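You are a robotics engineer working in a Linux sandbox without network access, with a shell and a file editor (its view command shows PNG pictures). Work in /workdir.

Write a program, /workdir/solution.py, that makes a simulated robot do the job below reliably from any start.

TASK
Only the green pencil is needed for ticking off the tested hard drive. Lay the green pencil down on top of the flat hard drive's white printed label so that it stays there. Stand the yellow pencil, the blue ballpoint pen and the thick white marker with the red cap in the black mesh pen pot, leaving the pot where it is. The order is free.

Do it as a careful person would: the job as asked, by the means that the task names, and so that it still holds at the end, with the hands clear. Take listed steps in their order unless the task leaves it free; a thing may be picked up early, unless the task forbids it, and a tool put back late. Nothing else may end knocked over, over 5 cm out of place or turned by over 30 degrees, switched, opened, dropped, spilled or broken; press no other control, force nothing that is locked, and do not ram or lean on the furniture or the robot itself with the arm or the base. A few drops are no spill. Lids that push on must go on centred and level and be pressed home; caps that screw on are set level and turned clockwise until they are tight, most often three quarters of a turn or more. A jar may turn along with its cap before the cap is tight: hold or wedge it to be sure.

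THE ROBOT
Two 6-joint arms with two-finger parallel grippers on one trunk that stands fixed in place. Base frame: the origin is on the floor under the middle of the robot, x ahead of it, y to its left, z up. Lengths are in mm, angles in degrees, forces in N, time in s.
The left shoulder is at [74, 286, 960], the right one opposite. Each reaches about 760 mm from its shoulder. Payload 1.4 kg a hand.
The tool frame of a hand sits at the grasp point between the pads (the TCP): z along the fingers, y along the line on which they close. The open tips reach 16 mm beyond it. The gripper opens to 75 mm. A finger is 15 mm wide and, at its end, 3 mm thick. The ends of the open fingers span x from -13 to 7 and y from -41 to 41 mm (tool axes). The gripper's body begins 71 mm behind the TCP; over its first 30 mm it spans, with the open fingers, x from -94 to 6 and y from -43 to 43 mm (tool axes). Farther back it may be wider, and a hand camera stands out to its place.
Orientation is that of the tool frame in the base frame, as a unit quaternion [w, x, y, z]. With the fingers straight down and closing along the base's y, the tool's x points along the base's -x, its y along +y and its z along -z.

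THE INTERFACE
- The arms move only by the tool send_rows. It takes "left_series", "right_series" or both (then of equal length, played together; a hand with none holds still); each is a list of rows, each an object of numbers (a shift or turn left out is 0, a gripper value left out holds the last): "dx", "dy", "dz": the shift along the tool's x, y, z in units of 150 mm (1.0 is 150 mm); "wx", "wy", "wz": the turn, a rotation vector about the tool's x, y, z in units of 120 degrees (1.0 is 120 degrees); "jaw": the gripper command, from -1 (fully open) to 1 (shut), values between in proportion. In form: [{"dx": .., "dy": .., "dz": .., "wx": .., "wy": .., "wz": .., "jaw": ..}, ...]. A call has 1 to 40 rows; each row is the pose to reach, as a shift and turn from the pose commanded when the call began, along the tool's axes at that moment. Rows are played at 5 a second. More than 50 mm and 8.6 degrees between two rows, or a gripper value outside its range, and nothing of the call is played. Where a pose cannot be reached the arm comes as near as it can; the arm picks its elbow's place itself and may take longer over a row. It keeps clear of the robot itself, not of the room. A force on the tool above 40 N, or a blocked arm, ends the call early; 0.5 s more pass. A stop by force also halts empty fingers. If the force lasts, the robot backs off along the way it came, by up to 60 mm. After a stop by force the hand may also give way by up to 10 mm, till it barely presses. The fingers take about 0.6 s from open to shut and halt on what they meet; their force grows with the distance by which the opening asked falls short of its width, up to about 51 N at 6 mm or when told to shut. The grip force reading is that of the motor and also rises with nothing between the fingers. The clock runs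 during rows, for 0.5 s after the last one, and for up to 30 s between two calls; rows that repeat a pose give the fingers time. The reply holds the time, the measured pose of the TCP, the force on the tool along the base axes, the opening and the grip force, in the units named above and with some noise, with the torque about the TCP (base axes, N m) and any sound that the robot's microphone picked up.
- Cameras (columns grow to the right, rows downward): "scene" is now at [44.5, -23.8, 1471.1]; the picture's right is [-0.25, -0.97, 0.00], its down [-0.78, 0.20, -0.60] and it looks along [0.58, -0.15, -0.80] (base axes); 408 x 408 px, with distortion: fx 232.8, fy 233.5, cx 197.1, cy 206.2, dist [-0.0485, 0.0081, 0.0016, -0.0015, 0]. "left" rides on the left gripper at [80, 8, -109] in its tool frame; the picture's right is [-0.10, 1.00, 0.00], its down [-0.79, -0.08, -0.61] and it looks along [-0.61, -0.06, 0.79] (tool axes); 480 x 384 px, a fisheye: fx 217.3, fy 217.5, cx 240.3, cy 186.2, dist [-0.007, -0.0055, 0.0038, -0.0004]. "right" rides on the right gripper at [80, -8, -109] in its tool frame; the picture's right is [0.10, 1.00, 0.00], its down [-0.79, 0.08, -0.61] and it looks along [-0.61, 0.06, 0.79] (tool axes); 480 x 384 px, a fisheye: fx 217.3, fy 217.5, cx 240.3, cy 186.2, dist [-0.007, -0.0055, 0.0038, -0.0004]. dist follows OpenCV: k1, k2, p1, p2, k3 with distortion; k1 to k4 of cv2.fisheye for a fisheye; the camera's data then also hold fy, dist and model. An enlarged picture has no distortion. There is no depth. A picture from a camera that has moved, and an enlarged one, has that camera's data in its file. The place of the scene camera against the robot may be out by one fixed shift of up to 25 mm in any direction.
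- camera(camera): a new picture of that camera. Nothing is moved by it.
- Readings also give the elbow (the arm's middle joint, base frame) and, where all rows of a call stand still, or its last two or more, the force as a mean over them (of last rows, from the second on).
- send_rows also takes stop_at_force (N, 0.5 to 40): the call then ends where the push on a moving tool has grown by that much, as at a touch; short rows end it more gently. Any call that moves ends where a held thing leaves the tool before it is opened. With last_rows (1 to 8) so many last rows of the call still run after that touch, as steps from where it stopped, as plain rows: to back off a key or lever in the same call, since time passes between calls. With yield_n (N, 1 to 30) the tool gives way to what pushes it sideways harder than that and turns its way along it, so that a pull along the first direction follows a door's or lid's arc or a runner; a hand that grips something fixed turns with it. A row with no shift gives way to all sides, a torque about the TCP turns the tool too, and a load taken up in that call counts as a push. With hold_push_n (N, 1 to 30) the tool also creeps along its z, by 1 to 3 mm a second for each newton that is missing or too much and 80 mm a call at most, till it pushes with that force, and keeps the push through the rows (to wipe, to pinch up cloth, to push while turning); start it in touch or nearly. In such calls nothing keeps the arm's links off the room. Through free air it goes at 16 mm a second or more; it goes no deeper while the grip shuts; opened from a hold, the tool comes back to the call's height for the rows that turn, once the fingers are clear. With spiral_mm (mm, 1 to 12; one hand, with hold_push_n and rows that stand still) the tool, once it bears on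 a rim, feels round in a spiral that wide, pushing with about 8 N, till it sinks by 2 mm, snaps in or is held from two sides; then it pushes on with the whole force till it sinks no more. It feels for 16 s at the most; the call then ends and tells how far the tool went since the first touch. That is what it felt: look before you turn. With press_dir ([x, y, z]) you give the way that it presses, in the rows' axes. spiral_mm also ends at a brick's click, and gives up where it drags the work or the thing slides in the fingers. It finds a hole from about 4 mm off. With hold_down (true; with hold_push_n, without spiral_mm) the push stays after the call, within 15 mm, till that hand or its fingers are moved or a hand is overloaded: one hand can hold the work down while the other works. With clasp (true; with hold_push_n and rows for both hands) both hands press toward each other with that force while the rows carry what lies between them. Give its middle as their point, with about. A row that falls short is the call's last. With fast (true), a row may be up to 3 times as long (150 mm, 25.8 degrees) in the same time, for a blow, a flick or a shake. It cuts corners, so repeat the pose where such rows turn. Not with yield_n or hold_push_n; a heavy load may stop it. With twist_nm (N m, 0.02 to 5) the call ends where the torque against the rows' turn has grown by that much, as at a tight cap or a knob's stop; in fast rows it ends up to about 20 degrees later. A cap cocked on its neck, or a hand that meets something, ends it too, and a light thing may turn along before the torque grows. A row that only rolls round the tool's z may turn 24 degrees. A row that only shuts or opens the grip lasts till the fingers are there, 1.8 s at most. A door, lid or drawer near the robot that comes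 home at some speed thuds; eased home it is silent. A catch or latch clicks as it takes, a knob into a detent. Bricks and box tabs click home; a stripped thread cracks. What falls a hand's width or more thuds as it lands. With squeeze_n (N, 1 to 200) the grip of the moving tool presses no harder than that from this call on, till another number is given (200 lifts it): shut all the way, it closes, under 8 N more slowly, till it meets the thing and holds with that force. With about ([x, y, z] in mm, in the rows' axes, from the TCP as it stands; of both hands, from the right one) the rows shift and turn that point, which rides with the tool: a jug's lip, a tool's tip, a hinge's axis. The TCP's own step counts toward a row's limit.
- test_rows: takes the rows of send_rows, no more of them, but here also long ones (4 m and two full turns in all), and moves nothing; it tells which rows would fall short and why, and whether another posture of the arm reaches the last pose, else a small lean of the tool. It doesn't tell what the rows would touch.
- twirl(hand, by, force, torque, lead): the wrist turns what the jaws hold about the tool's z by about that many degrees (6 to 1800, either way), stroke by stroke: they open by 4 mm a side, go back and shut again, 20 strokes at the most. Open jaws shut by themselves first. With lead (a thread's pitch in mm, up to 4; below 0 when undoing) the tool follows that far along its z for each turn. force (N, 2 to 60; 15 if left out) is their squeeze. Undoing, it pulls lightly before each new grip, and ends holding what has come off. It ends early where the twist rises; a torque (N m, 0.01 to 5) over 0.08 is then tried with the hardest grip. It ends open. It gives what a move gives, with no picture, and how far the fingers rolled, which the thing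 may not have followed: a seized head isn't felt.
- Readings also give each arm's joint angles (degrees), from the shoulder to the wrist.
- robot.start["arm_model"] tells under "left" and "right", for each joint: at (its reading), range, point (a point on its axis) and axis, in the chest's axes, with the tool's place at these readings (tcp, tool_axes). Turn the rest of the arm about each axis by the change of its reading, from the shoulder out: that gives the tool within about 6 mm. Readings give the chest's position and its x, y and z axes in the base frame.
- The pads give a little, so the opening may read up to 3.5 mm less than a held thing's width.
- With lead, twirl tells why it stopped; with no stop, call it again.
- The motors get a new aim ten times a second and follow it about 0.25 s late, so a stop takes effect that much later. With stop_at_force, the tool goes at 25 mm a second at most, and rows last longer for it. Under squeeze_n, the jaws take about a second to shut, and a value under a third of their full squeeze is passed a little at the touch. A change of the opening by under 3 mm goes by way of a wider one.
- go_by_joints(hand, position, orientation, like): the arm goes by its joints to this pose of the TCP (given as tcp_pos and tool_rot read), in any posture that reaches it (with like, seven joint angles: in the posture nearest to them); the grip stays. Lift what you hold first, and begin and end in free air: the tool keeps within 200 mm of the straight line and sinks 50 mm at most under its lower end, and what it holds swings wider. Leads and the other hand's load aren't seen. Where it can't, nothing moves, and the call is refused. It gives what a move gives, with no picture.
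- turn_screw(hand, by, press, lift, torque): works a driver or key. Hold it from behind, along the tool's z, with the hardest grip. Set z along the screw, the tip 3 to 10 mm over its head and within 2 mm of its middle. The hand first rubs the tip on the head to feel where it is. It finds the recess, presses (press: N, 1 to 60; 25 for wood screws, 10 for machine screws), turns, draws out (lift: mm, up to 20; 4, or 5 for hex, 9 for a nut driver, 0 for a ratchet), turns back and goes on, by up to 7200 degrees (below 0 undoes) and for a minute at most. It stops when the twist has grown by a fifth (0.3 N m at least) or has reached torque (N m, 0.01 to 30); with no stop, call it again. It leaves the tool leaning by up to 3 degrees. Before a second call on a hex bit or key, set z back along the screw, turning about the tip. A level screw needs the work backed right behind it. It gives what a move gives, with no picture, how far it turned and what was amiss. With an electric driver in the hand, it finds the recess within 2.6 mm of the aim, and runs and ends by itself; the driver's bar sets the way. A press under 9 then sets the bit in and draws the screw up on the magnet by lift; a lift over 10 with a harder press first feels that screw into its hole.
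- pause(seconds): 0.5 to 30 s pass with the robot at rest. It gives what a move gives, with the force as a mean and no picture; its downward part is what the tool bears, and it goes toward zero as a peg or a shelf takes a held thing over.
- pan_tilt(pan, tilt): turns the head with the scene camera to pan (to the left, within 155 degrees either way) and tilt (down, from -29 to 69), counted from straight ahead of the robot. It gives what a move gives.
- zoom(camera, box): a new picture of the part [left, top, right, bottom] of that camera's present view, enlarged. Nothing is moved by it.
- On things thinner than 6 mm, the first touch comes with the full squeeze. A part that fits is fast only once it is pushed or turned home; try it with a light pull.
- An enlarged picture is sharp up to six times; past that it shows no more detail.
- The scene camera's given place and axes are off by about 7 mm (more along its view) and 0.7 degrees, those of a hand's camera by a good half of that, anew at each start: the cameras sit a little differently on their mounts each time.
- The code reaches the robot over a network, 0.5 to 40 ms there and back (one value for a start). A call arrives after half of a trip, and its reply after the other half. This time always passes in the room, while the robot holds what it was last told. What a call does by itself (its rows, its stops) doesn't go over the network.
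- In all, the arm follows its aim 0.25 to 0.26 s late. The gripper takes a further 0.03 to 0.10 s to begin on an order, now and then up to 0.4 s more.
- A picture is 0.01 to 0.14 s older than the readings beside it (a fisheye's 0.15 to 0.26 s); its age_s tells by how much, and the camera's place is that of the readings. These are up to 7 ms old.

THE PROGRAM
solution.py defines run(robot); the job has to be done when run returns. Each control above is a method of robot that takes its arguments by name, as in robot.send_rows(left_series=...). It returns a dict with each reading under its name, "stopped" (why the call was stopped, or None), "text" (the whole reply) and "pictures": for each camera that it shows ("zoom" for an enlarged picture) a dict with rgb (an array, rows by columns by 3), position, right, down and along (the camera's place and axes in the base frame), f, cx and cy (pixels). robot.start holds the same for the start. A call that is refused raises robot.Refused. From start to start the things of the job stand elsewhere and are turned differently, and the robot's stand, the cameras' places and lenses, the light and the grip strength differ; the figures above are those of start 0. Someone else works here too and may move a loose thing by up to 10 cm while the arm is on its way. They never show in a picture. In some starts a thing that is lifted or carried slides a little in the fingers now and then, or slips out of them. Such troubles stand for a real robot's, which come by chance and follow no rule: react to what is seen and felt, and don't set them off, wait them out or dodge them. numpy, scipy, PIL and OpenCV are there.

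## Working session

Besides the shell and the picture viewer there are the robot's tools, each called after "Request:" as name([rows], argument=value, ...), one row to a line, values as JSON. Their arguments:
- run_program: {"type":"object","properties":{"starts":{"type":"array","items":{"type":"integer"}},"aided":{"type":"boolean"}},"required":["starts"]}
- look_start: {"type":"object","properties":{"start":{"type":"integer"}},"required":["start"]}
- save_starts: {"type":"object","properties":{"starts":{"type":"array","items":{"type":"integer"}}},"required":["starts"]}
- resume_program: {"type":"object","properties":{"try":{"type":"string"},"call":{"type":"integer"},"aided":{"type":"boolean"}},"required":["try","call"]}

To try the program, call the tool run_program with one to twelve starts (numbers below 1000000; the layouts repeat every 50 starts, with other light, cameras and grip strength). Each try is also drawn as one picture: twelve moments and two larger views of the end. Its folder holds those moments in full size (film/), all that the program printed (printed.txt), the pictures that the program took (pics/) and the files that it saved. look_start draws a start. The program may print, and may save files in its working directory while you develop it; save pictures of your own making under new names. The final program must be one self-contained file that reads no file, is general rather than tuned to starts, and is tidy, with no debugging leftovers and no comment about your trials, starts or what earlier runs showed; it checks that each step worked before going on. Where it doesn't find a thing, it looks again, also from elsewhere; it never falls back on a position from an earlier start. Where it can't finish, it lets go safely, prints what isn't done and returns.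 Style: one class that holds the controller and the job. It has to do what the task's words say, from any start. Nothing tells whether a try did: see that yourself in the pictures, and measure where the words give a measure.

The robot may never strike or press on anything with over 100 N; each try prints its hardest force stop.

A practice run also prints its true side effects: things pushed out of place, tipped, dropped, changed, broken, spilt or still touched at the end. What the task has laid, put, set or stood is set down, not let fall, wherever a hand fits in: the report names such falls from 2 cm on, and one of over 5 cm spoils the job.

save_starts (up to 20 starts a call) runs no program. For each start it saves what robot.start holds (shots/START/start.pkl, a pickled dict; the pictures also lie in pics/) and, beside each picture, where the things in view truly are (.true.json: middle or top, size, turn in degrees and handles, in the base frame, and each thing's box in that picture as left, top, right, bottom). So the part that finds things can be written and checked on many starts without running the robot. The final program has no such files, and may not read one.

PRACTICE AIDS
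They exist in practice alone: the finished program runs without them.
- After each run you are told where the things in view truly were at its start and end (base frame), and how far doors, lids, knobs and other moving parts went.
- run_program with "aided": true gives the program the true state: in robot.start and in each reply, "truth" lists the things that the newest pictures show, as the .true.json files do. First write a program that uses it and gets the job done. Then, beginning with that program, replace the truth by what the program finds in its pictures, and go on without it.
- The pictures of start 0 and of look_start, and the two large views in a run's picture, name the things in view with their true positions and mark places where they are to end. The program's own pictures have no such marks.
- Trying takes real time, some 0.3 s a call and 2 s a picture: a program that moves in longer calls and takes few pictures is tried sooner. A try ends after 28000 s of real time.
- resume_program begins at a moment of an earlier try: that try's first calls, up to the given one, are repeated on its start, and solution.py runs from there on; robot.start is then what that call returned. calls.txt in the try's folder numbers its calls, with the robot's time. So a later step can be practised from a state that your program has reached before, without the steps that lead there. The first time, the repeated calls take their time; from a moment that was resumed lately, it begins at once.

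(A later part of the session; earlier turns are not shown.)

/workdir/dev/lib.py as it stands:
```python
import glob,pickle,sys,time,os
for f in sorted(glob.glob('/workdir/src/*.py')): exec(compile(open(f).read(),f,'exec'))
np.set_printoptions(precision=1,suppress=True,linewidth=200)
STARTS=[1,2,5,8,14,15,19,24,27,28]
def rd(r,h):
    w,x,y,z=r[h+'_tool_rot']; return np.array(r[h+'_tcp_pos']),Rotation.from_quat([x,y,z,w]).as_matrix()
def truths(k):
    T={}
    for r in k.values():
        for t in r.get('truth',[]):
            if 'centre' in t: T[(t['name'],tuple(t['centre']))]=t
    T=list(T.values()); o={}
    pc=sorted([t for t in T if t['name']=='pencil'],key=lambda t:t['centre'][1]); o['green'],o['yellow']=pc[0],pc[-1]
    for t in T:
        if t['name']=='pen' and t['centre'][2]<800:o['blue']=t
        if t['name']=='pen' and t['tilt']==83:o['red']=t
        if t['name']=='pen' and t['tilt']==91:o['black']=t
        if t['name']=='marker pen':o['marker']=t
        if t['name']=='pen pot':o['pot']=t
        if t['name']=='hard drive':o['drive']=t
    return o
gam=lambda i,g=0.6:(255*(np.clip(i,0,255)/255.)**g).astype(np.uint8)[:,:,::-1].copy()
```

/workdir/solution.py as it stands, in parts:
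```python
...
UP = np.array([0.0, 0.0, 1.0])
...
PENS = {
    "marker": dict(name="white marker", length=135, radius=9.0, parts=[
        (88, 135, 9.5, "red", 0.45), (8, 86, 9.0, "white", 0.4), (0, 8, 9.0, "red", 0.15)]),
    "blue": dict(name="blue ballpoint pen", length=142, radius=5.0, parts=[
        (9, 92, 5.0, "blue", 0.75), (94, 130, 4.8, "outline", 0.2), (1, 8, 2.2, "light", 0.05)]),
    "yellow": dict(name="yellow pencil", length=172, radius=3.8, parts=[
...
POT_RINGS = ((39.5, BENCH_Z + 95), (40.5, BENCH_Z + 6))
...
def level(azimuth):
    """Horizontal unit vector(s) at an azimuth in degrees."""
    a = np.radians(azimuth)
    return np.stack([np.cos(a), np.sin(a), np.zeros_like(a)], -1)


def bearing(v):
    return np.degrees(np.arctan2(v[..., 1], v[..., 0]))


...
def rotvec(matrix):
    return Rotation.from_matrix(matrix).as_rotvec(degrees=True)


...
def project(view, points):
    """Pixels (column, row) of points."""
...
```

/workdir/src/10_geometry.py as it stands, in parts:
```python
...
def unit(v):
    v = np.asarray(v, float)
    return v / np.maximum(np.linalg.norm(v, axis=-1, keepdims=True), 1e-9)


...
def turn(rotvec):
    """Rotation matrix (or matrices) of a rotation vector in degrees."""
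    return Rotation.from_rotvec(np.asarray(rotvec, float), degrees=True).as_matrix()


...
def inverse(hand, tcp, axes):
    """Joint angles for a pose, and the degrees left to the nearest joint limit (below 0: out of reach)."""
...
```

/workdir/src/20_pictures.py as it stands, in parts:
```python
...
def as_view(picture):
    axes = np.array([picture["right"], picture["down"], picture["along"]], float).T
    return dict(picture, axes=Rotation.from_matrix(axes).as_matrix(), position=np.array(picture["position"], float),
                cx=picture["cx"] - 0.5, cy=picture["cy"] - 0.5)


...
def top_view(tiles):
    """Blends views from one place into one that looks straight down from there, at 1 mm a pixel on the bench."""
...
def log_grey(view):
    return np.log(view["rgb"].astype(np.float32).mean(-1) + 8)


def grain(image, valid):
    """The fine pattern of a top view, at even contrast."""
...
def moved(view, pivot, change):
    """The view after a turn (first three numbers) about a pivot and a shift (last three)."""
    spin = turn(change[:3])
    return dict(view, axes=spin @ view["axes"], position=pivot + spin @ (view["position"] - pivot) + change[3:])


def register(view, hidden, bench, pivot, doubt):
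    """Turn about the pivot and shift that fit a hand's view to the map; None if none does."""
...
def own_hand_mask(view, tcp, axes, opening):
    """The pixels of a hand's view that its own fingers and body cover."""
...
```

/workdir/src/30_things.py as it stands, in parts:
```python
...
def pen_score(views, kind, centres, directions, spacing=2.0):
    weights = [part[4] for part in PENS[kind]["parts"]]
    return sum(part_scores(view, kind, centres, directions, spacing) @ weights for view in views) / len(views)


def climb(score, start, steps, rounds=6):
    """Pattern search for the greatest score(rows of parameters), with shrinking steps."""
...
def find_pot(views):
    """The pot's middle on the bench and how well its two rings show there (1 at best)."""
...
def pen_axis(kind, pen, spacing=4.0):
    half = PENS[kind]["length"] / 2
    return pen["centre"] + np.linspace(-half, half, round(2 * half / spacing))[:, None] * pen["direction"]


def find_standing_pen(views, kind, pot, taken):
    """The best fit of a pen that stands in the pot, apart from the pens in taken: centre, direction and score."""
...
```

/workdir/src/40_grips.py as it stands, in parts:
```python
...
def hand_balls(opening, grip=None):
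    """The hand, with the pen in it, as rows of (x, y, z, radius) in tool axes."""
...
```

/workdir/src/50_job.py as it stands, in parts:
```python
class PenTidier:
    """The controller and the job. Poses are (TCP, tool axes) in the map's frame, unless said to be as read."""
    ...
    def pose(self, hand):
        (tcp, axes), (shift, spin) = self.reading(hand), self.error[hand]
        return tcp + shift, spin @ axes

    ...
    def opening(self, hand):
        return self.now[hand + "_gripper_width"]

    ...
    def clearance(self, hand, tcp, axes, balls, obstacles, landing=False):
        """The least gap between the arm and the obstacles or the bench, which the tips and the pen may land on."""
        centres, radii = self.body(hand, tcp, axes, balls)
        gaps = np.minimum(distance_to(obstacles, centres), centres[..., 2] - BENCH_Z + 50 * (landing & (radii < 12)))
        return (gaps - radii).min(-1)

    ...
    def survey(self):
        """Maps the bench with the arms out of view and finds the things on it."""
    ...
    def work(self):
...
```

```bash
cd /workdir && cat > dev/hooks.py <<'EOF'


# ---- development hooks (not part of the final program)
import pickle, time, traceback
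np.set_printoptions(precision=1, suppress=True, linewidth=200)
LOG = []; REC = []; CNT = [0]
def log(*a): LOG.append(f'[{len(REC)}] ' + ' '.join(str(x) for x in a))
class Recorder:
    def __init__(s, robot): s._r = robot; s.start = robot.start; s.Refused = robot.Refused; s.truth = robot.start.get('truth', [])
    def __getattr__(s, n):
        def f(**kw):
            r = getattr(s._r, n)(**kw); REC.append((n, kw, r)); s.truth = r.get('truth', s.truth)
            if r.get('stopped'): log('STOP', r['stopped'][:200])
            for l in r.get('text', '').split('\n'):
                if 'sound' in l or 'heard' in l: log('SOUND', l[:150])
            return r
        return f
def near_truth(j, name, p):
    T = [t for t in j.robot.truth if t['name'] == name and 'centre' in t]
    return min(T, key=lambda t: np.linalg.norm(np.array(t['centre']) - p)) if T else None
NAME = dict(marker='marker pen', blue='pen', red='pen', black='pen', yellow='pencil', green='pencil')
def rel_err(j, kind, pen):
    pot = near_truth(j, 'pen pot', j.pot)
    if pot is None: return ''
    off = np.array(pot['centre']) - j.pot - 49 * UP; t = near_truth(j, NAME[kind], pen['centre'] + off)
    return '' if t is None else f"err {pen['centre'] + off - t['centre']} tt{t['tilt']}"
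def draw(j, views, pens, tag):
    ims = []
    for v in views:
        im = (255 * (v['rgb'].clip(0, 255) / 255.) ** .7).astype(np.uint8)[:, :, ::-1].copy()
        for k, p in pens.items():
            for q in project(v, pen_axis(k, p, 12)): cv2.circle(im, tuple(np.clip(q, -999, 999).astype(int).tolist()), 1, (255, 0, 255), -1)
        if j.pot is not None:
            for r, z in POT_RINGS:
                for q in project(v, j.pot * [1, 1, 0] + z * UP + r * level(np.arange(0, 360, 20.))): cv2.circle(im, tuple(np.clip(q, -999, 999).astype(int).tolist()), 1, (0, 255, 255), -1)
        ims.append(cv2.resize(im, (int(im.shape[1] * 408 / im.shape[0]), 408)))
    CNT[0] += 1; cv2.imwrite(f'dbg_{len(REC):03d}_{tag}.jpg', np.hstack(ims))
def hook(name, after):
    f = getattr(PenTidier, name)
    def g(s, *a, **k):
        t0 = time.process_time(); r = f(s, *a, **k); after(s, r, time.process_time() - t0, *a, **k); return r
    setattr(PenTidier, name, g)
def fhook(name, after):
    f = globals()[name]
    def g(*a, **k):
        r = f(*a, **k); after(r, *a, **k); return r
    globals()[name] = g
PREV = {}
def h_look(s, r, dt, hand):
    e = np.r_[s.error[hand][0], rotvec(s.error[hand][1])]; log('look', hand, e, 'd', e - PREV.get(hand, e)); PREV[hand] = e
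    draw(s, [r], s.lying, 'look')
hook('look', h_look)
hook('survey', lambda s, r, dt: log('survey', f'lift {s.scene_lift:.0f} pot', s.pot, 'label', s.label and round(s.label['score'], 2), {k: round(float(p['score']), 2) for k, p in s.lying.items()}, f'{dt:.0f}s'))
hook('measure_mount', lambda s, r, dt, hand: log('mount', hand, s.mount[hand]))
hook('plan', lambda s, r, dt, kind: log('PLAN', kind, r[0]['hand'], r[0]['end'], 'pitch', np.degrees(np.arcsin(r[0]['direction'][2] * r[0]['end'])).round(), 'restage' if r[1] else '', f'{dt:.0f}s'))
hook('touch_down', lambda s, r, dt, hand, goal, up: log('touch', s.pose(hand)[0] - goal[0], rotvec(s.pose(hand)[1] @ goal[1].T), 'F', s.now[hand + '_force']))
hook('set_opening', lambda s, r, dt, hand, o: o == 0 and log('grip', s.opening(hand), s.now[hand + '_grip_force']))
def h_pens(s, r, dt, views, kinds):
    log('standing', '; '.join(f"{k} {p['score']:.2f} {np.degrees(np.arccos(abs(p['direction'][2]))):.0f}deg {rel_err(s, k, p)}" for k, p in s.standing.items()), 'MISSING' if set(kinds) - set(s.standing) else '', set(kinds) - set(s.standing) or '')
    draw(s, views, s.standing, 'pot')
hook('note_pot_pens', h_pens)
J = []
def h_held(r, views, kind, *a):
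    log('held', kind, f"{r['score']:.2f}", r['change'], rel_err(J[0], kind, r)); draw(J[0], views, {kind: r}, 'held')
fhook('find_held_pen', h_held)
fhook('find_pot', lambda r, views: log('  pot', r[0][:2], f'{r[1]:.2f}'))
_settle = settle_lying_pen
def h_settle(r, view, kind, centre, heading):
    if 'hidden' in view: log('  seen', kind, f"{r['score']:.2f}", r['centre'] - centre, f"{bearing(r['direction']) - heading:.1f}")
fhook('settle_lying_pen', h_settle)
fhook('settle_label', lambda r, view, centre, heading: 'hidden' in view and log('  seen label', f"{r['score']:.2f}", r['centre'] - centre))
def h_ins(s, r, dt, grip, obstacles, stay=False):
    if s.held[grip['hand']] is not None:
        gap = s.clearance(grip['hand'], *r[1], hand_balls(2 * PENS[grip['kind']]['radius'] + 8), obstacles)
        log('  insertion', f'cost {r[0]:.1f} gap {gap:.0f} az {bearing(r[1][1][:, 2]):.0f} tilt {np.degrees(np.arccos(-r[1][1][2, 2])):.0f} rise {r[3]:.0f}')
hook('best_insertion', h_ins)
_print = print
def print(*a):
    log('PRINT', *a); _print(f'[{len(REC)}]', *[str(x)[:110] for x in a])
def run(robot):
    j = PenTidier(Recorder(robot)); J.append(j)
    try: j.work()
    except Exception:
        log(traceback.format_exc()); _print(traceback.format_exc()[-600:])
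    open('log.txt', 'w').write('\n'.join(LOG) + '\n')
    pickle.dump((robot.start, REC), open('rec.pkl', 'wb'))
EOF
cat > dev/mk.sh <<'EOF'
#!/bin/sh
cd /workdir
if [ "$1" = final ]; then cat src/*.py > solution.py; else cat src/*.py dev/hooks.py > solution.py; fi
python3 -m py_compile solution.py && wc -l solution.py
EOF
chmod +x dev/mk.sh; dev/mk.sh
```

```text
1367 solution.py
```

Request:
run_program(starts=[8], aided=true)

```text
start 8: the program ran to its end; ended at 502 s after 324 calls; force stops 0; side effects: pot of pens pen6 was pushed out of place; pot of pens pen3 was pushed out of place; picture: runs/009_start8/film.png
truly, at the start (base frame, mm): pencil middle [482.0, -276.0, 764.0], turned -66.0 degrees; hard drive middle [595.0, -220.0, 764.0], turned -142.0 degrees; pencil middle [480.0, 189.0, 764.0], turned -81.0 degrees; pen middle [444.0, -1.0, 765.0], turned 58.0 degrees; marker pen middle [573.0, 267.0, 769.0], turned -114.0 degrees; pen middle [548.0, 122.0, 835.0], turned -73.0 degrees; pen middle [568.0, 68.0, 835.0], turned 111.0 degrees; pen pot middle [557.0, 95.0, 809.0], turned -9.0 degrees
truly, at the end (base frame, mm): pencil middle [592.0, -223.0, 772.0], turned 75.0 degrees; hard drive middle [595.0, -220.0, 764.0], turned -142.0 degrees; pencil middle [534.0, 115.0, 849.0], turned -65.0 degrees; pot of pens top [559.0, 95.0, 764.0], turned -8.0 degrees; pen middle [567.0, 121.0, 834.0], turned -80.0 degrees; marker pen middle [575.0, 84.0, 831.0], turned 45.0 degrees; solder reel middle [638.0, -568.0, 793.0], turned -90.0 degrees; caddy screw middle [592.0, -632.0, 790.0], turned to 0.0 degrees (shut 0.0, open 720.0); laptop fan wheel middle [499.0, -654.0, 785.0], turned to 0.0 degrees (shut 0.0, open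 360.0); dust brush middle [674.0, -392.0, 765.0], turned 90.0 degrees
truly, parts that move: laptop fan wheel turns from 0 (shut) to 360 (open) degrees: 0 at the start, 0 to 0 on the way, 0 at the end; first control key slides from 0 (shut) to 3 (open) mm: -0 at the start, -0 to -0 on the way, -0 at the end; caddy screw turns from 0 (shut) to 720 (open) degrees: 0 at the start, 0 to 0 on the way, 0 at the end; caddy screw turns from 0 (shut) to 720 (open) degrees: 0 at the start, 0 to 0 on the way, 0 at the end; menu key slides from 0 (shut) to 3 (open) mm: -0 at the start, -0 to -0 on the way, -0 at the end; alt key slides from 0 (shut) to 3 (open) mm: -0 at the start, -0 to -0 on the way, -0 at the end; caddy screw turns from 0 (shut) to 720 (open) degrees: 0 at the start, 0 to 0 on the way, 0 at the end; memory test key slides from 0 (shut) to 2 (open) mm: -0 at the start, -0 to -0 on the way, -0 at the end
[34] Trying again: the left hand does not hold the pen
[73] Trying again: something is in the way of the left hand
[125] Trying again: something is in the way of the left hand
[324] Done.
```

```bash
cd /workdir && cat runs/009_start8/log.txt; ls runs/009_start8 | tr '\n' ' '; wc -l src/*.py
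```

```text
[15] mount left [ 1.2 -0.6 -3. ]
[16] mount right [-0.3 -1.9  1. ]
[16]   pot [565.7  77.1] 0.65
[16] survey lift -8 pot [565.7  77.1 760. ] label 0.36 {'blue': 0.92, 'marker': 0.93, 'yellow': 0.87, 'green': 0.81} 6s
[18] look left [  7.1 -16.2  -2.8  -0.    0.8   2.9] d [0. 0. 0. 0. 0. 0.]
[20] look right [  7.1 -23.4  -7.1  -2.6   3.3  -1.5] d [0. 0. 0. 0. 0. 0.]
[23]   pot [566.1  77.5] 0.66
[23] standing red 0.97 8deg err [-2.9 -0.3 -0.7] tt83; black 0.34 36deg err [-18.6  21.9 -13.6] tt83  
[25] PLAN blue left 1 pitch 0.0  1s
[28] look left [ 9.3 -8.9 -4.1  1.2 -0.3  2.7] d [ 2.2  7.4 -1.3  1.2 -1.  -0.1]
[28]   seen blue 0.88 [ 0.2 -1.3  0. ] -0.6
[33] touch [ 1.5 -2.3  9.5] [-0.8 -0.8 -0.1] F [2.3, -2.5, -0.3]
[34] grip 0.0 31.7
[34] PRINT Trying again: the left hand does not hold the pen
[49]   pot [565.7  76.9] 0.66
[49] survey lift -8 pot [565.7  76.9 760. ] label 0.35 {'blue': 0.87, 'marker': 0.93, 'yellow': 0.87, 'green': 0.81} 5s
[49] PLAN blue left 1 pitch 0.0  1s
[52] look left [ 9.3 -9.5 -4.5  1.2 -0.3  2.7] d [ 0.  -0.6 -0.4 -0.  -0.  -0. ]
[52]   seen blue 0.75 [ 1.4 -1.8  0. ] 1.1
[58] touch [ 1.1 -2.1  2.3] [-0.2 -0.1 -0.1] F [0.1, -0.1, 0.8]
[59] grip 8.9 26.5
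[60]   insertion cost 2.4 gap 14 az -50 tilt 91 rise 154
[64] look right [  6.1 -21.3  -9.1  -2.1   3.9  -1.4] d [-1.   2.1 -2.   0.5  0.6  0.2]
[66]   pot [565.6  77.8] 0.66
[66] held blue 0.72 [ 2.2 -7.9  4.8  0.4 -4.7] err [-0.3 -1.4 -3.5] tt84
[66]   insertion cost 3.7 gap 18 az -50 tilt 91 rise 154
[73] PRINT Trying again: something is in the way of the left hand
[79] look left [  6.9 -19.8  -1.2   0.2   0.2   3.2] d [ -2.5 -10.3   3.3  -1.    0.5   0.5]
[85] touch [ 0.8  0.3 -1.2] [ 0.2 -0.  -0.1] F [0.0, 0.1, 2.0]
[100]   pot [566.1  78.4] 0.67
[100] survey lift -8 pot [566.1  78.4 760. ] label 0.36 {'blue': 0.92, 'marker': 0.93, 'yellow': 0.87, 'green': 0.81} 4s
[100] PLAN blue left 1 pitch 10.0  1s
[103] look left [  6.7 -19.4  -0.9   0.2  -0.3   3. ] d [-0.1  0.4  0.2 -0.  -0.6 -0.1]
[103]   seen blue 0.93 [ 0.5 -1.3  0. ] 0.2
[110] touch [ 0.1 -1.8 -1.9] [ 0.2 -0.1  0.1] F [-2.1, 0.1, 2.4]
[111] grip 11.2 22.8
[112]   insertion cost 2.1 gap 16 az -31 tilt 80 rise 154
[116] look right [  7.1 -20.6  -9.5  -1.4   4.4  -1. ] d [ 1.   0.7 -0.5  0.8  0.4  0.3]
[118]   pot [566.2  79.9] 0.57
[118] held blue 0.62 [ 5.6 -0.2 -2.4  1.6 -0.1] err [-0.8 -1.9 -2.5] tt91
[118]   insertion cost 2.3 gap 20 az -30 tilt 82 rise 154
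[125] PRINT Trying again: something is in the way of the left hand
[130] look left [  7.3 -21.6  -0.8   0.2  -0.2   2.7] d [ 0.6 -2.3  0.1  0.   0.2 -0.3]
[136] touch [-0.4  1.  -1.1] [0.3 0.  0.1] F [2.1, 0.4, 2.4]
[151]   pot [566.   78.5] 0.67
[151] survey lift -8 pot [566.   78.5 760. ] label 0.36 {'blue': 0.92, 'marker': 0.94, 'yellow': 0.87, 'green': 0.81} 4s
[151] PLAN blue left 1 pitch 10.0  1s
[154] look left [  6.9 -19.5  -1.    0.2  -0.3   3. ] d [-0.4  2.1 -0.2  0.  -0.1  0.4]
[154]   seen blue 0.93 [ 0.3 -0.8  0. ] 0.5
[161] touch [ 0.1  0.2 -2.1] [ 0.1  0.  -0. ] F [-0.4, 0.3, 2.6]
[162] grip 11.2 21.1
[163]   insertion cost 2.1 gap 15 az -31 tilt 80 rise 154
[167] look right [  6.9 -22.9  -9.4  -1.8   3.9  -1.6] d [-0.2 -2.3  0.2 -0.4 -0.5 -0.5]
[169]   pot [567.1  79.6] 0.64
[169] held blue 0.61 [ 3.4  5.6  0.3  1.7 -2.8] err [ 2.8  0.7 -1.1] tt91
[169]   insertion cost 2.6 gap 17 az -30 tilt 82 rise 154
[177] touch [0.8 0.5 5.5] [-0.  -0.5 -0.1] F [-0.1, 1.7, 3.3]
[182]   pot [566.8  79.6] 0.58
[182] standing blue 0.56 12deg err [ 3.4  1.1 -0.4] tt80; red 0.74 33deg err [2.2 1.9 0.7] tt98; black 0.46 28deg err [ -0.8 -10.8  -7.3] tt80  
[195]   pot [566.   78.3] 0.63
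[195] survey lift -8 pot [566.   78.3 760. ] label 0.35 {'marker': 0.93, 'yellow': 0.87, 'green': 0.81} 4s
[195] PLAN marker left 1 pitch 0.0  2s
[198] look left [  8.8 -17.7  -0.6  -1.1   1.    2.6] d [ 2.   1.8  0.4 -1.3  1.2 -0.4]
[198]   seen marker 0.91 [-1.1 -1.1  0. ] 0.2
[203] touch [ 0.9 -0.7  3.2] [ 0.2 -0.1 -0.1] F [1.5, 1.5, 2.9]
[204] grip 15.8 21.8
[205]   insertion cost 6.8 gap 14 az 40 tilt 89 rise 154
[209] look right [  5.5 -19.3  -8.4  -1.6   4.2  -1.3] d [-1.4  3.6  1.   0.1  0.4  0.3]
[211]   pot [566.6  80.9] 0.33
[211] held marker 0.47 [ 6.   3.5  3.4 -1.2 -1.7] err [-2.4 -1.9 -1.4] tt91
[211]   insertion cost 7.5 gap 19 az 40 tilt 88 rise 154
[221] touch [ 0.2  0.  -0.8] [-0.2  0.1 -0.2] F [-2.6, 1.8, 3.4]
[226]   pot [567.3  79.3] 0.53
[226] standing marker 0.66 1deg err [-0.7 -4.3  0.5] tt90; blue 0.52 11deg err [ 3.3  0.3 -0.3] tt81; red 0.77 32deg err [-0.8 -0.3  1.3] tt96; black 0.45 2deg err [ 37.6 -12.3  12. ] tt96  
[239]   pot [566.9  77.5] 0.59
[239] survey lift -8 pot [566.9  77.5 760. ] label 0.35 {'yellow': 0.87, 'green': 0.81} 4s
[239] PLAN yellow left 1 pitch 0.0  1s
[242] look left [ 11.  -15.5  -0.2  -0.1   0.4   2.7] d [ 2.2  2.3  0.4  1.  -0.6  0.1]
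[242]   seen yellow 0.82 [1.  1.5 0. ] 0.3
[249] touch [-0.6  0.5 -0.8] [-0.  -0.1 -0.1] F [-1.2, -0.1, 3.1]
[250] grip 6.6 38.1
[251]   insertion cost 1.9 gap 14 az -70 tilt 92 rise 154
[256] look right [  6.9 -20.4 -10.   -1.3   4.3  -1. ] d [ 1.3 -1.1 -1.7  0.4  0.1  0.3]
[258]   pot [567.  79.] 0.48
[258] held yellow 0.75 [ 2.7 -6.8  0.   0.4 -2.8] err [ 0.3 -0.7 -3.5] tt92
[258]   insertion cost 2.8 gap 16 az -70 tilt 92 rise 154
[268] touch [-1.9  0.2 -3.8] [-0. -0.  0.] F [-4.2, 0.3, 3.2]
[273]   pot [566.8  79.1] 0.48
[273] standing marker 0.64 3deg err [ 2.  -3.3  0.4] tt90; yellow 0.74 8deg err [ 0.  -1.4  0.2] tt97; blue 0.43 6deg err [4.5 3.2 0.6] tt84; red 0.68 32deg err [ 0.5 -1.8  1.2] tt92; black 0.40 28deg err [ 14.8 -14.7   2.9] tt72  
[286]   pot [566.6  77.5] 0.57
[286] survey lift -8 pot [566.6  77.5 760. ] label 0.35 {'green': 0.81} 3s
[286] PLAN green right 1 pitch 10.0  0s
[289] look right [  5.6 -19.9  -2.6  -2.2   2.9  -1.5] d [-1.3  0.4  7.4 -0.9 -1.4 -0.5]
[289]   seen green 0.90 [0.3 1.9 0. ] -0.3
[296] touch [ 1.2  1.  -2.2] [ 0.1 -0.2 -0.1] F [-0.5, -0.4, 2.8]
[297] grip 6.3 37.0
[302] look right [  5.8 -16.7  -6.4  -1.5   3.   -1.1] d [ 0.1  3.3 -3.7  0.7  0.1  0.4]
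[302]   seen label 0.31 [ 0.1 -0.2  0. ]
[309] touch [ 0.5 -0.1 -2.1] [0.  0.1 0. ] F [-2.7, -0.4, 2.4]
[324]   pot [566.8  77.4] 0.57
[324] survey lift -8 pot [566.8  77.4 760. ] label 0.36 {'green': 0.88} 3s
[324] PRINT Done.
calls.txt dbg_018_look.jpg dbg_020_look.jpg dbg_023_pot.jpg dbg_028_look.jpg dbg_052_look.jpg dbg_064_look.jpg dbg_066_held.jpg dbg_079_look.jpg dbg_103_look.jpg dbg_116_look.jpg dbg_118_held.jpg dbg_130_look.jpg dbg_154_look.jpg dbg_167_look.jpg dbg_169_held.jpg dbg_182_pot.jpg dbg_198_look.jpg dbg_209_look.jpg dbg_211_held.jpg dbg_226_pot.jpg dbg_242_look.jpg dbg_256_look.jpg dbg_258_held.jpg dbg_273_pot.jpg dbg_289_look.jpg dbg_302_look.jpg film film.png log.txt pics printed.txt rec.pkl solution.py    61 src/00_head.py
   87 src/10_geometry.py
  192 src/20_pictures.py
  300 src/30_things.py
   56 src/40_grips.py
  585 src/50_job.py
 1281 total
```

View /workdir/runs/009_start8/film.png

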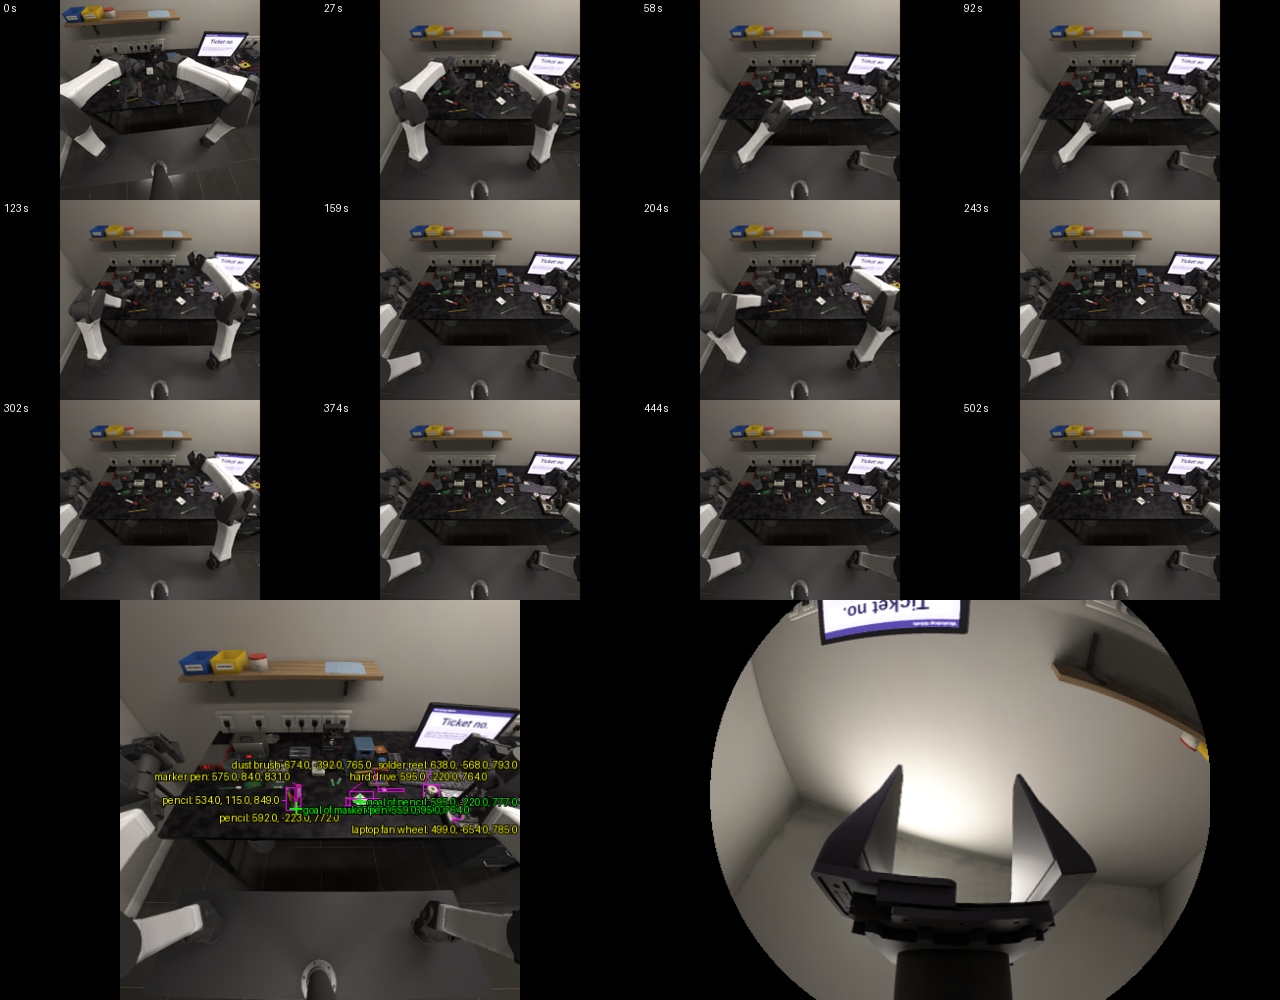

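```bash
cd /workdir && cat > dev/trace.py <<'EOF'
exec(open('dev/lib.py').read())
start,REC=pickle.load(open(f'runs/{sys.argv[1]}/rec.pkl','rb')); a,b=int(sys.argv[2]),int(sys.argv[3])
aim={h:rd(start,h) for h in OTHER}
for i,(n,kw,r) in enumerate(REC,1):
    if n=='send_rows':
        h='left' if 'left_series' in kw else 'right'; row=kw[h+'_series'][-1]; p,R=aim[h]
        d=R@np.array([row[k] for k in('dx','dy','dz')])*150; aim[h]=(p+d,R@turn(np.array([row[k] for k in('wx','wy','wz')])*120))
        if r['stopped']: aim[h]=rd(r,h)
        if a<=i<=b: print(i,h[0],len(kw[h+'_series']),'cmd',d,'at',rd(r,h)[0],'lag',rd(r,h)[0]-aim[h][0],'dq',inverse(h,*rd(r,h))[0]-inverse(h,*aim[h])[0],'F',r[h+'_force'],'w',r[h+'_gripper_width'],r['stopped'] or '')
    elif a<=i<=b and len(sys.argv)>4:
        print(i,n,[(t['name'],t['centre'],t['tilt']) for t in r.get('truth',[]) if 'centre' in t and t['centre'][2]>800 and 'pen' in t['name']])
EOF
python3 dev/trace.py 009_start8 26 34; python3 dev/trace.py 009_start8 62 74 t;  python3 dev/trace.py 009_start8 117 126 t; python3 dev/trace.py 009_start8 168 182 t; cd runs/009_start8; python3 -c "
import cv2,numpy as np
I=[cv2.imread(f) for f in ['dbg_023_pot.jpg','dbg_066_held.jpg','dbg_118_held.jpg','dbg_182_pot.jpg']]
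I[0]=I[0][:,:816]
cv2.imwrite('../../view/dbg.png',np.vstack([np.hstack(I[:2]),np.hstack(I[2:])]))"
```

```text
26 l 29 cmd [ -51.8 -490.9 -316.2] at [419.6 -40.6 858. ] lag [1.4 0.3 4.2] dq [ 0.3 -0.8  0.4 -0.4 -0.5 -0.3] F [-1.6, 3.0, 0.0] w 74.9 
27 l 4 cmd [ -1.4  -0.3 -29.2] at [417.7 -40.6 831.1] lag [0.9 0.7 6.6] dq [ 0.2 -1.3  1.  -0.4 -0.3 -0.2] F [-4.2, 5.3, 0.2] w 74.9 
29 l 3 cmd [0. 0. 0.] at [416.8 -40.1 827.2] lag [-0.   1.2  2.7] dq [ 0.1 -0.7  0.8 -0.3 -0.2 -0.1] F [0.1, -0.2, 0.0] w 26.1 
30 l 3 cmd [ -1.4  -7.8 -19.1] at [414.9 -45.4 798.4] lag [-0.5  3.7 -7. ] dq [0.2 0.8 0.1 0.1 0.2 0. ] F [8.1, -9.5, -2.2] w 26.1 
31 l 2 cmd [ 0.5 -2.5 -4.3] at [415.1 -48.3 795. ] lag [-0.7  3.3 -6.1] dq [ 0.1  0.6  0.3 -0.1  0.2  0. ] F [4.6, -5.1, -0.9] w 26.1 
32 l 2 cmd [ 0.3  0.4 -9.9] at [415.8 -49.  790.2] lag [-0.3  2.2 -0.9] dq [ 0.  -0.2  0.7 -0.3  0.4 -0.1] F [0.7, -0.1, -0.6] w 26.1 
33 l 2 cmd [ 0. -0. -3.] at [416.9 -50.2 789.6] lag [0.8 1.  1.5] dq [ 0.1 -0.5  0.6 -0.4  0.3 -0. ] F [2.3, -2.5, -0.3] w 26.1 
34 l 3 cmd [0. 0. 0.] at [416.2 -50.1 789.8] lag [0.1 1.1 1.7] dq [ 0.1 -0.4  0.5 -0.2  0.1 -0.1] F [0.9, -0.3, 1.4] w 0.0 
62 l 4 cmd [ -0.5   0.  -26.6] at [ 564.8  120.6 1040.2] lag [ 0.8 -0.5  5.1] dq [-0.1 -0.4 -0.5  0.6  0.1  0.5] F [0.2, 0.4, 3.0] w 8.9 
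63 r 20 cmd [  26.9  320.2 -122.9] at [ 495.1 -130.8 1048.6] lag [-1.8 -1.   1.5] dq [ 0.1 -1.5  2.  -1.5 -0.7  0.9] F [-4.6, -1.0, -3.1] w 74.9 
64 camera [('pen', [565.0, 108.0, 990.0], 84), ('pen', [548.0, 122.0, 835.0], 91), ('pen', [568.0, 68.0, 835.0], 83), ('pen pot', [557.0, 95.0, 809.0], 0)]
65 zoom [('pen', [565.0, 108.0, 989.0], 84), ('pen', [548.0, 122.0, 835.0], 91), ('pen', [568.0, 68.0, 835.0], 83), ('pen pot', [557.0, 95.0, 809.0], 0)]
66 zoom [('pen', [565.0, 108.0, 989.0], 84), ('pen', [548.0, 122.0, 835.0], 91), ('pen', [568.0, 68.0, 835.0], 83), ('pen pot', [557.0, 95.0, 809.0], 0)]
67 l 3 cmd [ 1.8  8.7 -4.3] at [ 566.   128.5 1035.6] lag [ 0.2 -1.4  4.8] dq [-0.2 -0.3 -0.2 -0.1  0.3 -0.3] F [0.3, -1.3, 2.1] w 8.9 
68 l 4 cmd [ -0.   -0.1 -26.4] at [ 564.9  129.2 1009.8] lag [-0.9 -0.5  5.3] dq [-0.1 -0.8 -0.1  0.6  0.  -0.1] F [-1.0, -0.3, 3.7] w 8.9 
69 l 4 cmd [  0.4  -2.  -25.5] at [566.2 127.6 985.1] lag [-0.  -0.1  6.2] dq [ 0.1 -0.9 -0.5  1.4 -0.3 -0. ] F [0.4, 0.0, 1.8] w 8.9 
70 l 4 cmd [ -1.5  -1.5 -25.8] at [565.4 127.4 958.1] lag [0.7 1.2 5. ] dq [ 0.2 -0.7 -0.3  1.  -0.3  0.1] F [0.1, 0.1, 2.0] w 8.9 
71 l 3 cmd [ -1.4  -2.4 -23.8] at [564.1 123.8 934.2] lag [0.9 0.  4.8] dq [-0.  -0.8 -0.2  1.   0.1  0.3] F [0.1, 0.8, 2.5] w 8.9 
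72 l 4 cmd [ -0.8   0.  -24.8] at [563.6 124.6 913.6] lag [1.1 0.8 9. ] dq [ 0.1 -0.9  0.2 -0.7  0.1  0.1] F [-0.7, 0.5, 4.1] w 8.9 
73 l 3 cmd [ -0.6  -1.4 -18.2] at [567.1 123.3 913.9] lag [ 5.2  0.9 27.5] dq [ 0.2 -1.9 -0.3 -2.9  0.  -0. ] F [-3.0, 0.2, 7.8] w 8.9 
74 l 8 cmd [-0.  0. 80.] at [560.2 122.7 955.9] lag [ -1.7   0.3 -10.5] dq [-0.   0.9  0.6 -0.4  0.2 -0.1] F [-0.2, 0.1, -2.8] w 8.9 
117 zoom [('pen', [569.0, 122.0, 992.0], 91), ('pen', [549.0, 122.0, 835.0], 91), ('pen', [558.0, 101.0, 822.0], 87), ('pen pot', [558.0, 96.0, 809.0], 0)]
118 zoom [('pen', [569.0, 122.0, 992.0], 91), ('pen', [549.0, 122.0, 835.0], 91), ('pen', [558.0, 101.0, 822.0], 87), ('pen pot', [558.0, 96.0, 809.0], 0)]
119 l 2 cmd [ 2.6 -0.8 -8.7] at [ 564.2  129.4 1041.9] lag [0.6 2.9 5.4] dq [ 0.2 -0.6 -0.2  0.4  0.4  0.2] F [0.4, -0.3, 2.8] w 10.9 
120 l 4 cmd [  0.5  -0.9 -32.8] at [ 565.6  128.5 1008. ] lag [1.5 2.8 4.3] dq [ 0.3 -0.3 -0.3  0.2 -0.1  0.2] F [-1.0, 0.1, 2.2] w 10.9 
121 l 3 cmd [ -1.6  -1.1 -23.8] at [563.7 126.3 984.3] lag [1.2 1.7 4.4] dq [ 0.3 -0.3 -0.4  0.4 -0.3  0.1] F [-0.3, 0.9, 2.3] w 10.9 
122 l 4 cmd [ -0.3  -0.  -25.1] at [564.6 125.9 959.3] lag [2.5 1.3 4.5] dq [ 0.2 -0.2 -0.6  0.6 -0.2  0.2] F [0.2, 0.9, 2.9] w 10.9 
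123 l 4 cmd [ -1.9  -0.8 -25.1] at [562.  126.1 934.2] lag [1.7 2.3 4.5] dq [ 0.3 -0.6 -0.4  0.8 -0.1  0.2] F [0.3, 0.1, 2.2] w 10.9 
124 l 4 cmd [  0.1  -2.1 -24.9] at [562.9 123.7 912.1] lag [2.6 2.  7.3] dq [ 0.3 -0.8 -0.4  0.5 -0.2  0.2] F [0.6, 0.7, 3.0] w 10.9 
125 l 3 cmd [ -1.2  -0.3 -16.8] at [566.6 122.3 912. ] lag [ 7.5  0.9 24.1] dq [ 0.3 -1.4 -0.5 -2.2 -0.2  0.1] F [-0.8, 2.0, 5.3] w 10.9 
126 l 8 cmd [ 0.  0. 80.] at [558.5 123.8 956.9] lag [ -0.6   2.4 -11. ] dq [ 0.3  1.1  0.5 -0.7 -0.2  0.1] F [-0.4, 0.5, -3.0] w 10.9 
168 zoom [('pen', [567.0, 120.0, 991.0], 91), ('pen', [551.0, 100.0, 823.0], 97), ('pen', [541.0, 92.0, 825.0], 75), ('pen pot', [558.0, 96.0, 809.0], 0)]
169 zoom [('pen', [567.0, 120.0, 991.0], 91), ('pen', [551.0, 100.0, 823.0], 97), ('pen', [541.0, 92.0, 825.0], 75), ('pen pot', [558.0, 96.0, 809.0], 0)]
170 l 3 cmd [-0.6 -3.5 -9. ] at [ 560.   125.8 1039.7] lag [-0.1  1.1  6.4] dq [ 0.2 -0.6 -0.3  0.4 -0.2 -0.2] F [0.9, 0.7, 2.0] w 11.2 
171 l 4 cmd [  0.2  -1.2 -34.3] at [ 560.9  125.3 1003.8] lag [0.5 1.7 4.8] dq [ 0.3 -0.5 -0.4  0.7 -0.2 -0.2] F [1.2, 0.4, 1.3] w 11.2 
172 l 3 cmd [ -1.3  -1.8 -23.4] at [560.5 123.3 979.8] lag [1.4 1.5 4.2] dq [ 0.2 -0.3 -0.4  0.4 -0.1 -0.2] F [0.2, -0.6, 2.4] w 11.2 
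173 l 4 cmd [ -1.6  -0.9 -24.3] at [558.4 121.5 955.1] lag [0.9 0.6 3.8] dq [ 0.1 -0.4 -0.2  0.3  0.1 -0.1] F [1.1, 0.3, 3.0] w 11.2 
174 l 4 cmd [ -0.1  -0.3 -24.6] at [559.2 121.3 931. ] lag [1.8 0.7 4.3] dq [ 0.1 -0.4 -0.5  0.7  0.1 -0.1] F [-0.3, 0.0, 2.2] w 11.2 
175 l 4 cmd [ -1.6  -1.2 -25.4] at [557.7 120.  905.9] lag [1.9 0.6 4.6] dq [ 0.1 -0.6 -0.4  0.9  0.   0. ] F [0.1, 0.3, 1.6] w 11.2 
176 l 3 cmd [ -0.4  -0.5 -14.3] at [557.5 119.8 891.9] lag [2.1 0.9 4.9] dq [ 0.1 -0.8 -0.5  1.2  0.   0.1] F [0.6, 0.5, 2.3] w 11.2 
177 l 2 cmd [-0.1 -0.1 -3. ] at [557.9 119.7 891.1] lag [2.6 1.  7.1] dq [ 0.2 -0.8 -0.4  0.6 -0.1  0.2] F [-0.1, 1.7, 3.3] w 11.2 
178 l 3 cmd [0. 0. 0.] at [558.  119.5 890.3] lag [2.7 0.8 6.3] dq [ 0.2 -0.6 -0.4  0.5 -0.1  0.2] F [0.4, 0.7, 1.8] w 20.1 
179 l 8 cmd [ 2.   3.5 77. ] at [556.8 122.6 951.7] lag [-0.5  0.4 -9.3] dq [-0.1  1.   0.5 -0.8  0.5  0.1] F [-1.4, -0.3, -2.9] w 20.1 
180 l 15 cmd [-87.3 327.8 209. ] at [ 472.8  448.5 1170.5] lag [ 2.8 -1.5  0.5] dq [-0.2  0.6 -0.2 -0.6 -0.4  0.2] F [3.1, 0.3, 0.5] w 74.9 
181 zoom [('pen', [561.0, 122.0, 834.0], 80), ('pen', [542.0, 92.0, 825.0], 75), ('pen', [551.0, 100.0, 823.0], 98), ('pen pot', [558.0, 96.0, 809.0], 0)]
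182 zoom [('pen', [561.0, 122.0, 834.0], 80), ('pen', [542.0, 92.0, 825.0], 75), ('pen', [551.0, 100.0, 823.0], 98), ('pen pot', [558.0, 96.0, 809.0], 0)]
```

View /workdir/view/dbg.png

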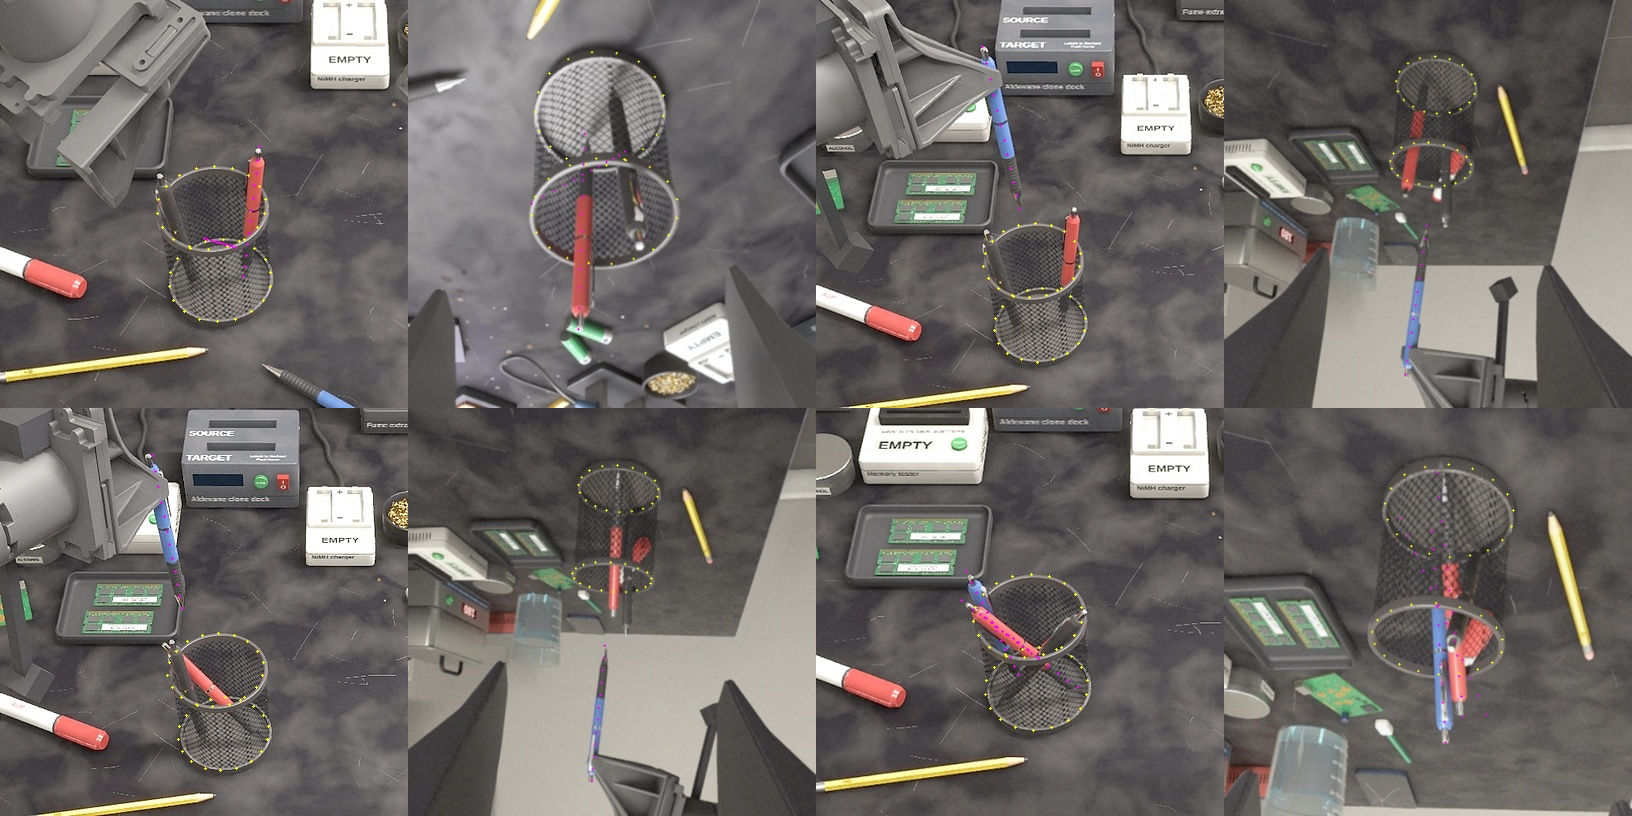

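```bash
cd /workdir
cat > dev/mk_potset.py <<'EOF'
exec(open('dev/lib.py').read())
S=pickle.load(open('dev/survey.pkl','rb')); out={}
for s in STARTS:
    k=pickle.load(open(f'runs/007_start{s}/keep.pkl','rb')); T=S[s]['T']
    tv=top_view([as_view(k[n]['pictures']['zoom']) for n in k if n.startswith('tile')]); bench=grain(log_grey(tv),tv['rgb'].max(-1)>0)
    views=[as_view(k['pot']['pictures']['zoom'])]
    for h in('left','right'):
        if 'view'+h not in k: continue
        v=as_view(k['view'+h]['pictures'][h]); p,R=rd(k['pose'+h],h)
        c=register(v,own_hand_mask(v,p,R,75),bench,p,90)
        if c is not None: views.append(moved(as_view(k['zview'+h]['pictures']['zoom']),p,c))
    pot,sc=find_pot(views); print(s,len(views),round(sc,2),[find_pot([v])[0][:2]-pot[:2] for v in views])
    tr={}
    for n in('red','black'):
        d=np.array(T[n]['centre'])-T['pot']['centre']; tr[n]=dict(centre=pot+49*UP+d,direction=-unit(UP+0.125*unit(d*[1,1,0])))
    out[s]=dict(views=views,pot=pot,true=tr)
pickle.dump(out,open('dev/potset.pkl','wb'))
EOF
python3 dev/mk_potset.py; cat > dev/t_black.py <<'EOF'
exec(open('dev/lib.py').read())
P=pickle.load(open('dev/potset.pkl','rb'))
for s,d in P.items():
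  o=[]
  for sel in([0,1,2],[0,1],[0,2]):
    V=[d['views'][i] for i in sel if i<len(d['views'])]; t0=time.time()
    red=find_standing_pen(V,'red',d['pot'],{}); b=find_standing_pen(V,'black',d['pot'],{'red':red}); t=d['true']['black']
    c,u=t['centre'],t['direction']; e=np.array([[1,0,0],[0,1,0.]])
    x,best=climb(lambda x:pen_score(V,'black',c+x[...,:2]@e,unit(u+x[...,2:]@e)),np.zeros(4),[1.5,1.5,.02,.02],rounds=3)
    o.append(f"red {red['score']:.2f} {np.linalg.norm(red['centre']-d['true']['red']['centre']):.0f} blk {b['score']:.2f} {np.linalg.norm(b['centre']-c):.0f} true {best:.2f}")
  print(s,' | '.join(o),round(time.time()-t0,1))
EOF
python3 dev/t_black.py
```

```text
1 3 0.6 [array([0.1, 2. ]), array([ 0.6, -0.9]), array([-0.9,  4.9])]
2 3 0.61 [array([0.1, 0.3]), array([-0.5, -3. ]), array([1.6, 0.8])]
5 3 0.65 [array([1. , 0.6]), array([-0.4, -0.9]), array([0.4, 0.8])]
8 3 0.66 [array([-0.2, -0.1]), array([ 0. , -1.1]), array([-0.4,  2.3])]
14 3 0.58 [array([-0.9,  2. ]), array([ 0.5, -1. ]), array([-0.4,  4.5])]
15 3 0.67 [array([0.6, 0.9]), array([ 0.1, -1.8]), array([0.4, 0.6])]
19 3 0.66 [array([-0.3,  0.4]), array([ 0.6, -1. ]), array([-0.6,  1.8])]
24 3 0.67 [array([0.4, 0.8]), array([ 0.2, -1.1]), array([-0.6,  2.1])]
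27 3 0.64 [array([-1.3,  0.9]), array([ 0.1, -2. ]), array([-0.9,  2.4])]
28 3 0.62 [array([-0.6,  0.8]), array([ 0.2, -2. ]), array([-0.6,  2.8])]
1 red 0.82 2 blk 0.28 26 true 0.28 | red 0.84 2 blk 0.35 42 true 0.32 | red 0.81 1 blk 0.36 25 true 0.27 0.2
2 red 0.66 4 blk 0.27 24 true 0.21 | red 0.90 4 blk 0.30 23 true 0.27 | red 0.60 3 blk 0.35 24 true 0.28 0.2
5 red 0.84 2 blk 0.37 5 true 0.35 | red 0.85 3 blk 0.38 10 true 0.41 | red 0.88 1 blk 0.28 45 true 0.37 0.2
8 red 0.97 3 blk 0.34 31 true 0.37 | red 1.01 3 blk 0.44 3 true 0.45 | red 0.96 3 blk 0.30 2 true 0.34 0.2
14 red 0.82 2 blk 0.39 3 true 0.35 | red 0.80 2 blk 0.30 18 true 0.39 | red 0.81 2 blk 0.29 5 true 0.30 0.2
15 red 0.84 2 blk 0.38 6 true 0.30 | red 0.87 1 blk 0.40 6 true 0.36 | red 0.86 2 blk 0.45 6 true 0.37 0.2
19 red 0.90 1 blk 0.27 36 true 0.32 | red 0.90 3 blk 0.35 23 true 0.37 | red 0.98 2 blk 0.38 53 true 0.27 0.2
24 red 0.92 2 blk 0.32 32 true 0.35 | red 0.91 1 blk 0.44 4 true 0.38 | red 0.96 2 blk 0.42 23 true 0.31 0.2
27 red 0.85 2 blk 0.33 5 true 0.35 | red 0.88 3 blk 0.32 28 true 0.34 | red 0.85 3 blk 0.33 53 true 0.32 0.2
28 red 0.95 4 blk 0.33 1 true 0.29 | red 0.98 4 blk 0.39 20 true 0.33 | red 0.96 3 blk 0.29 21 true 0.23 0.2
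```

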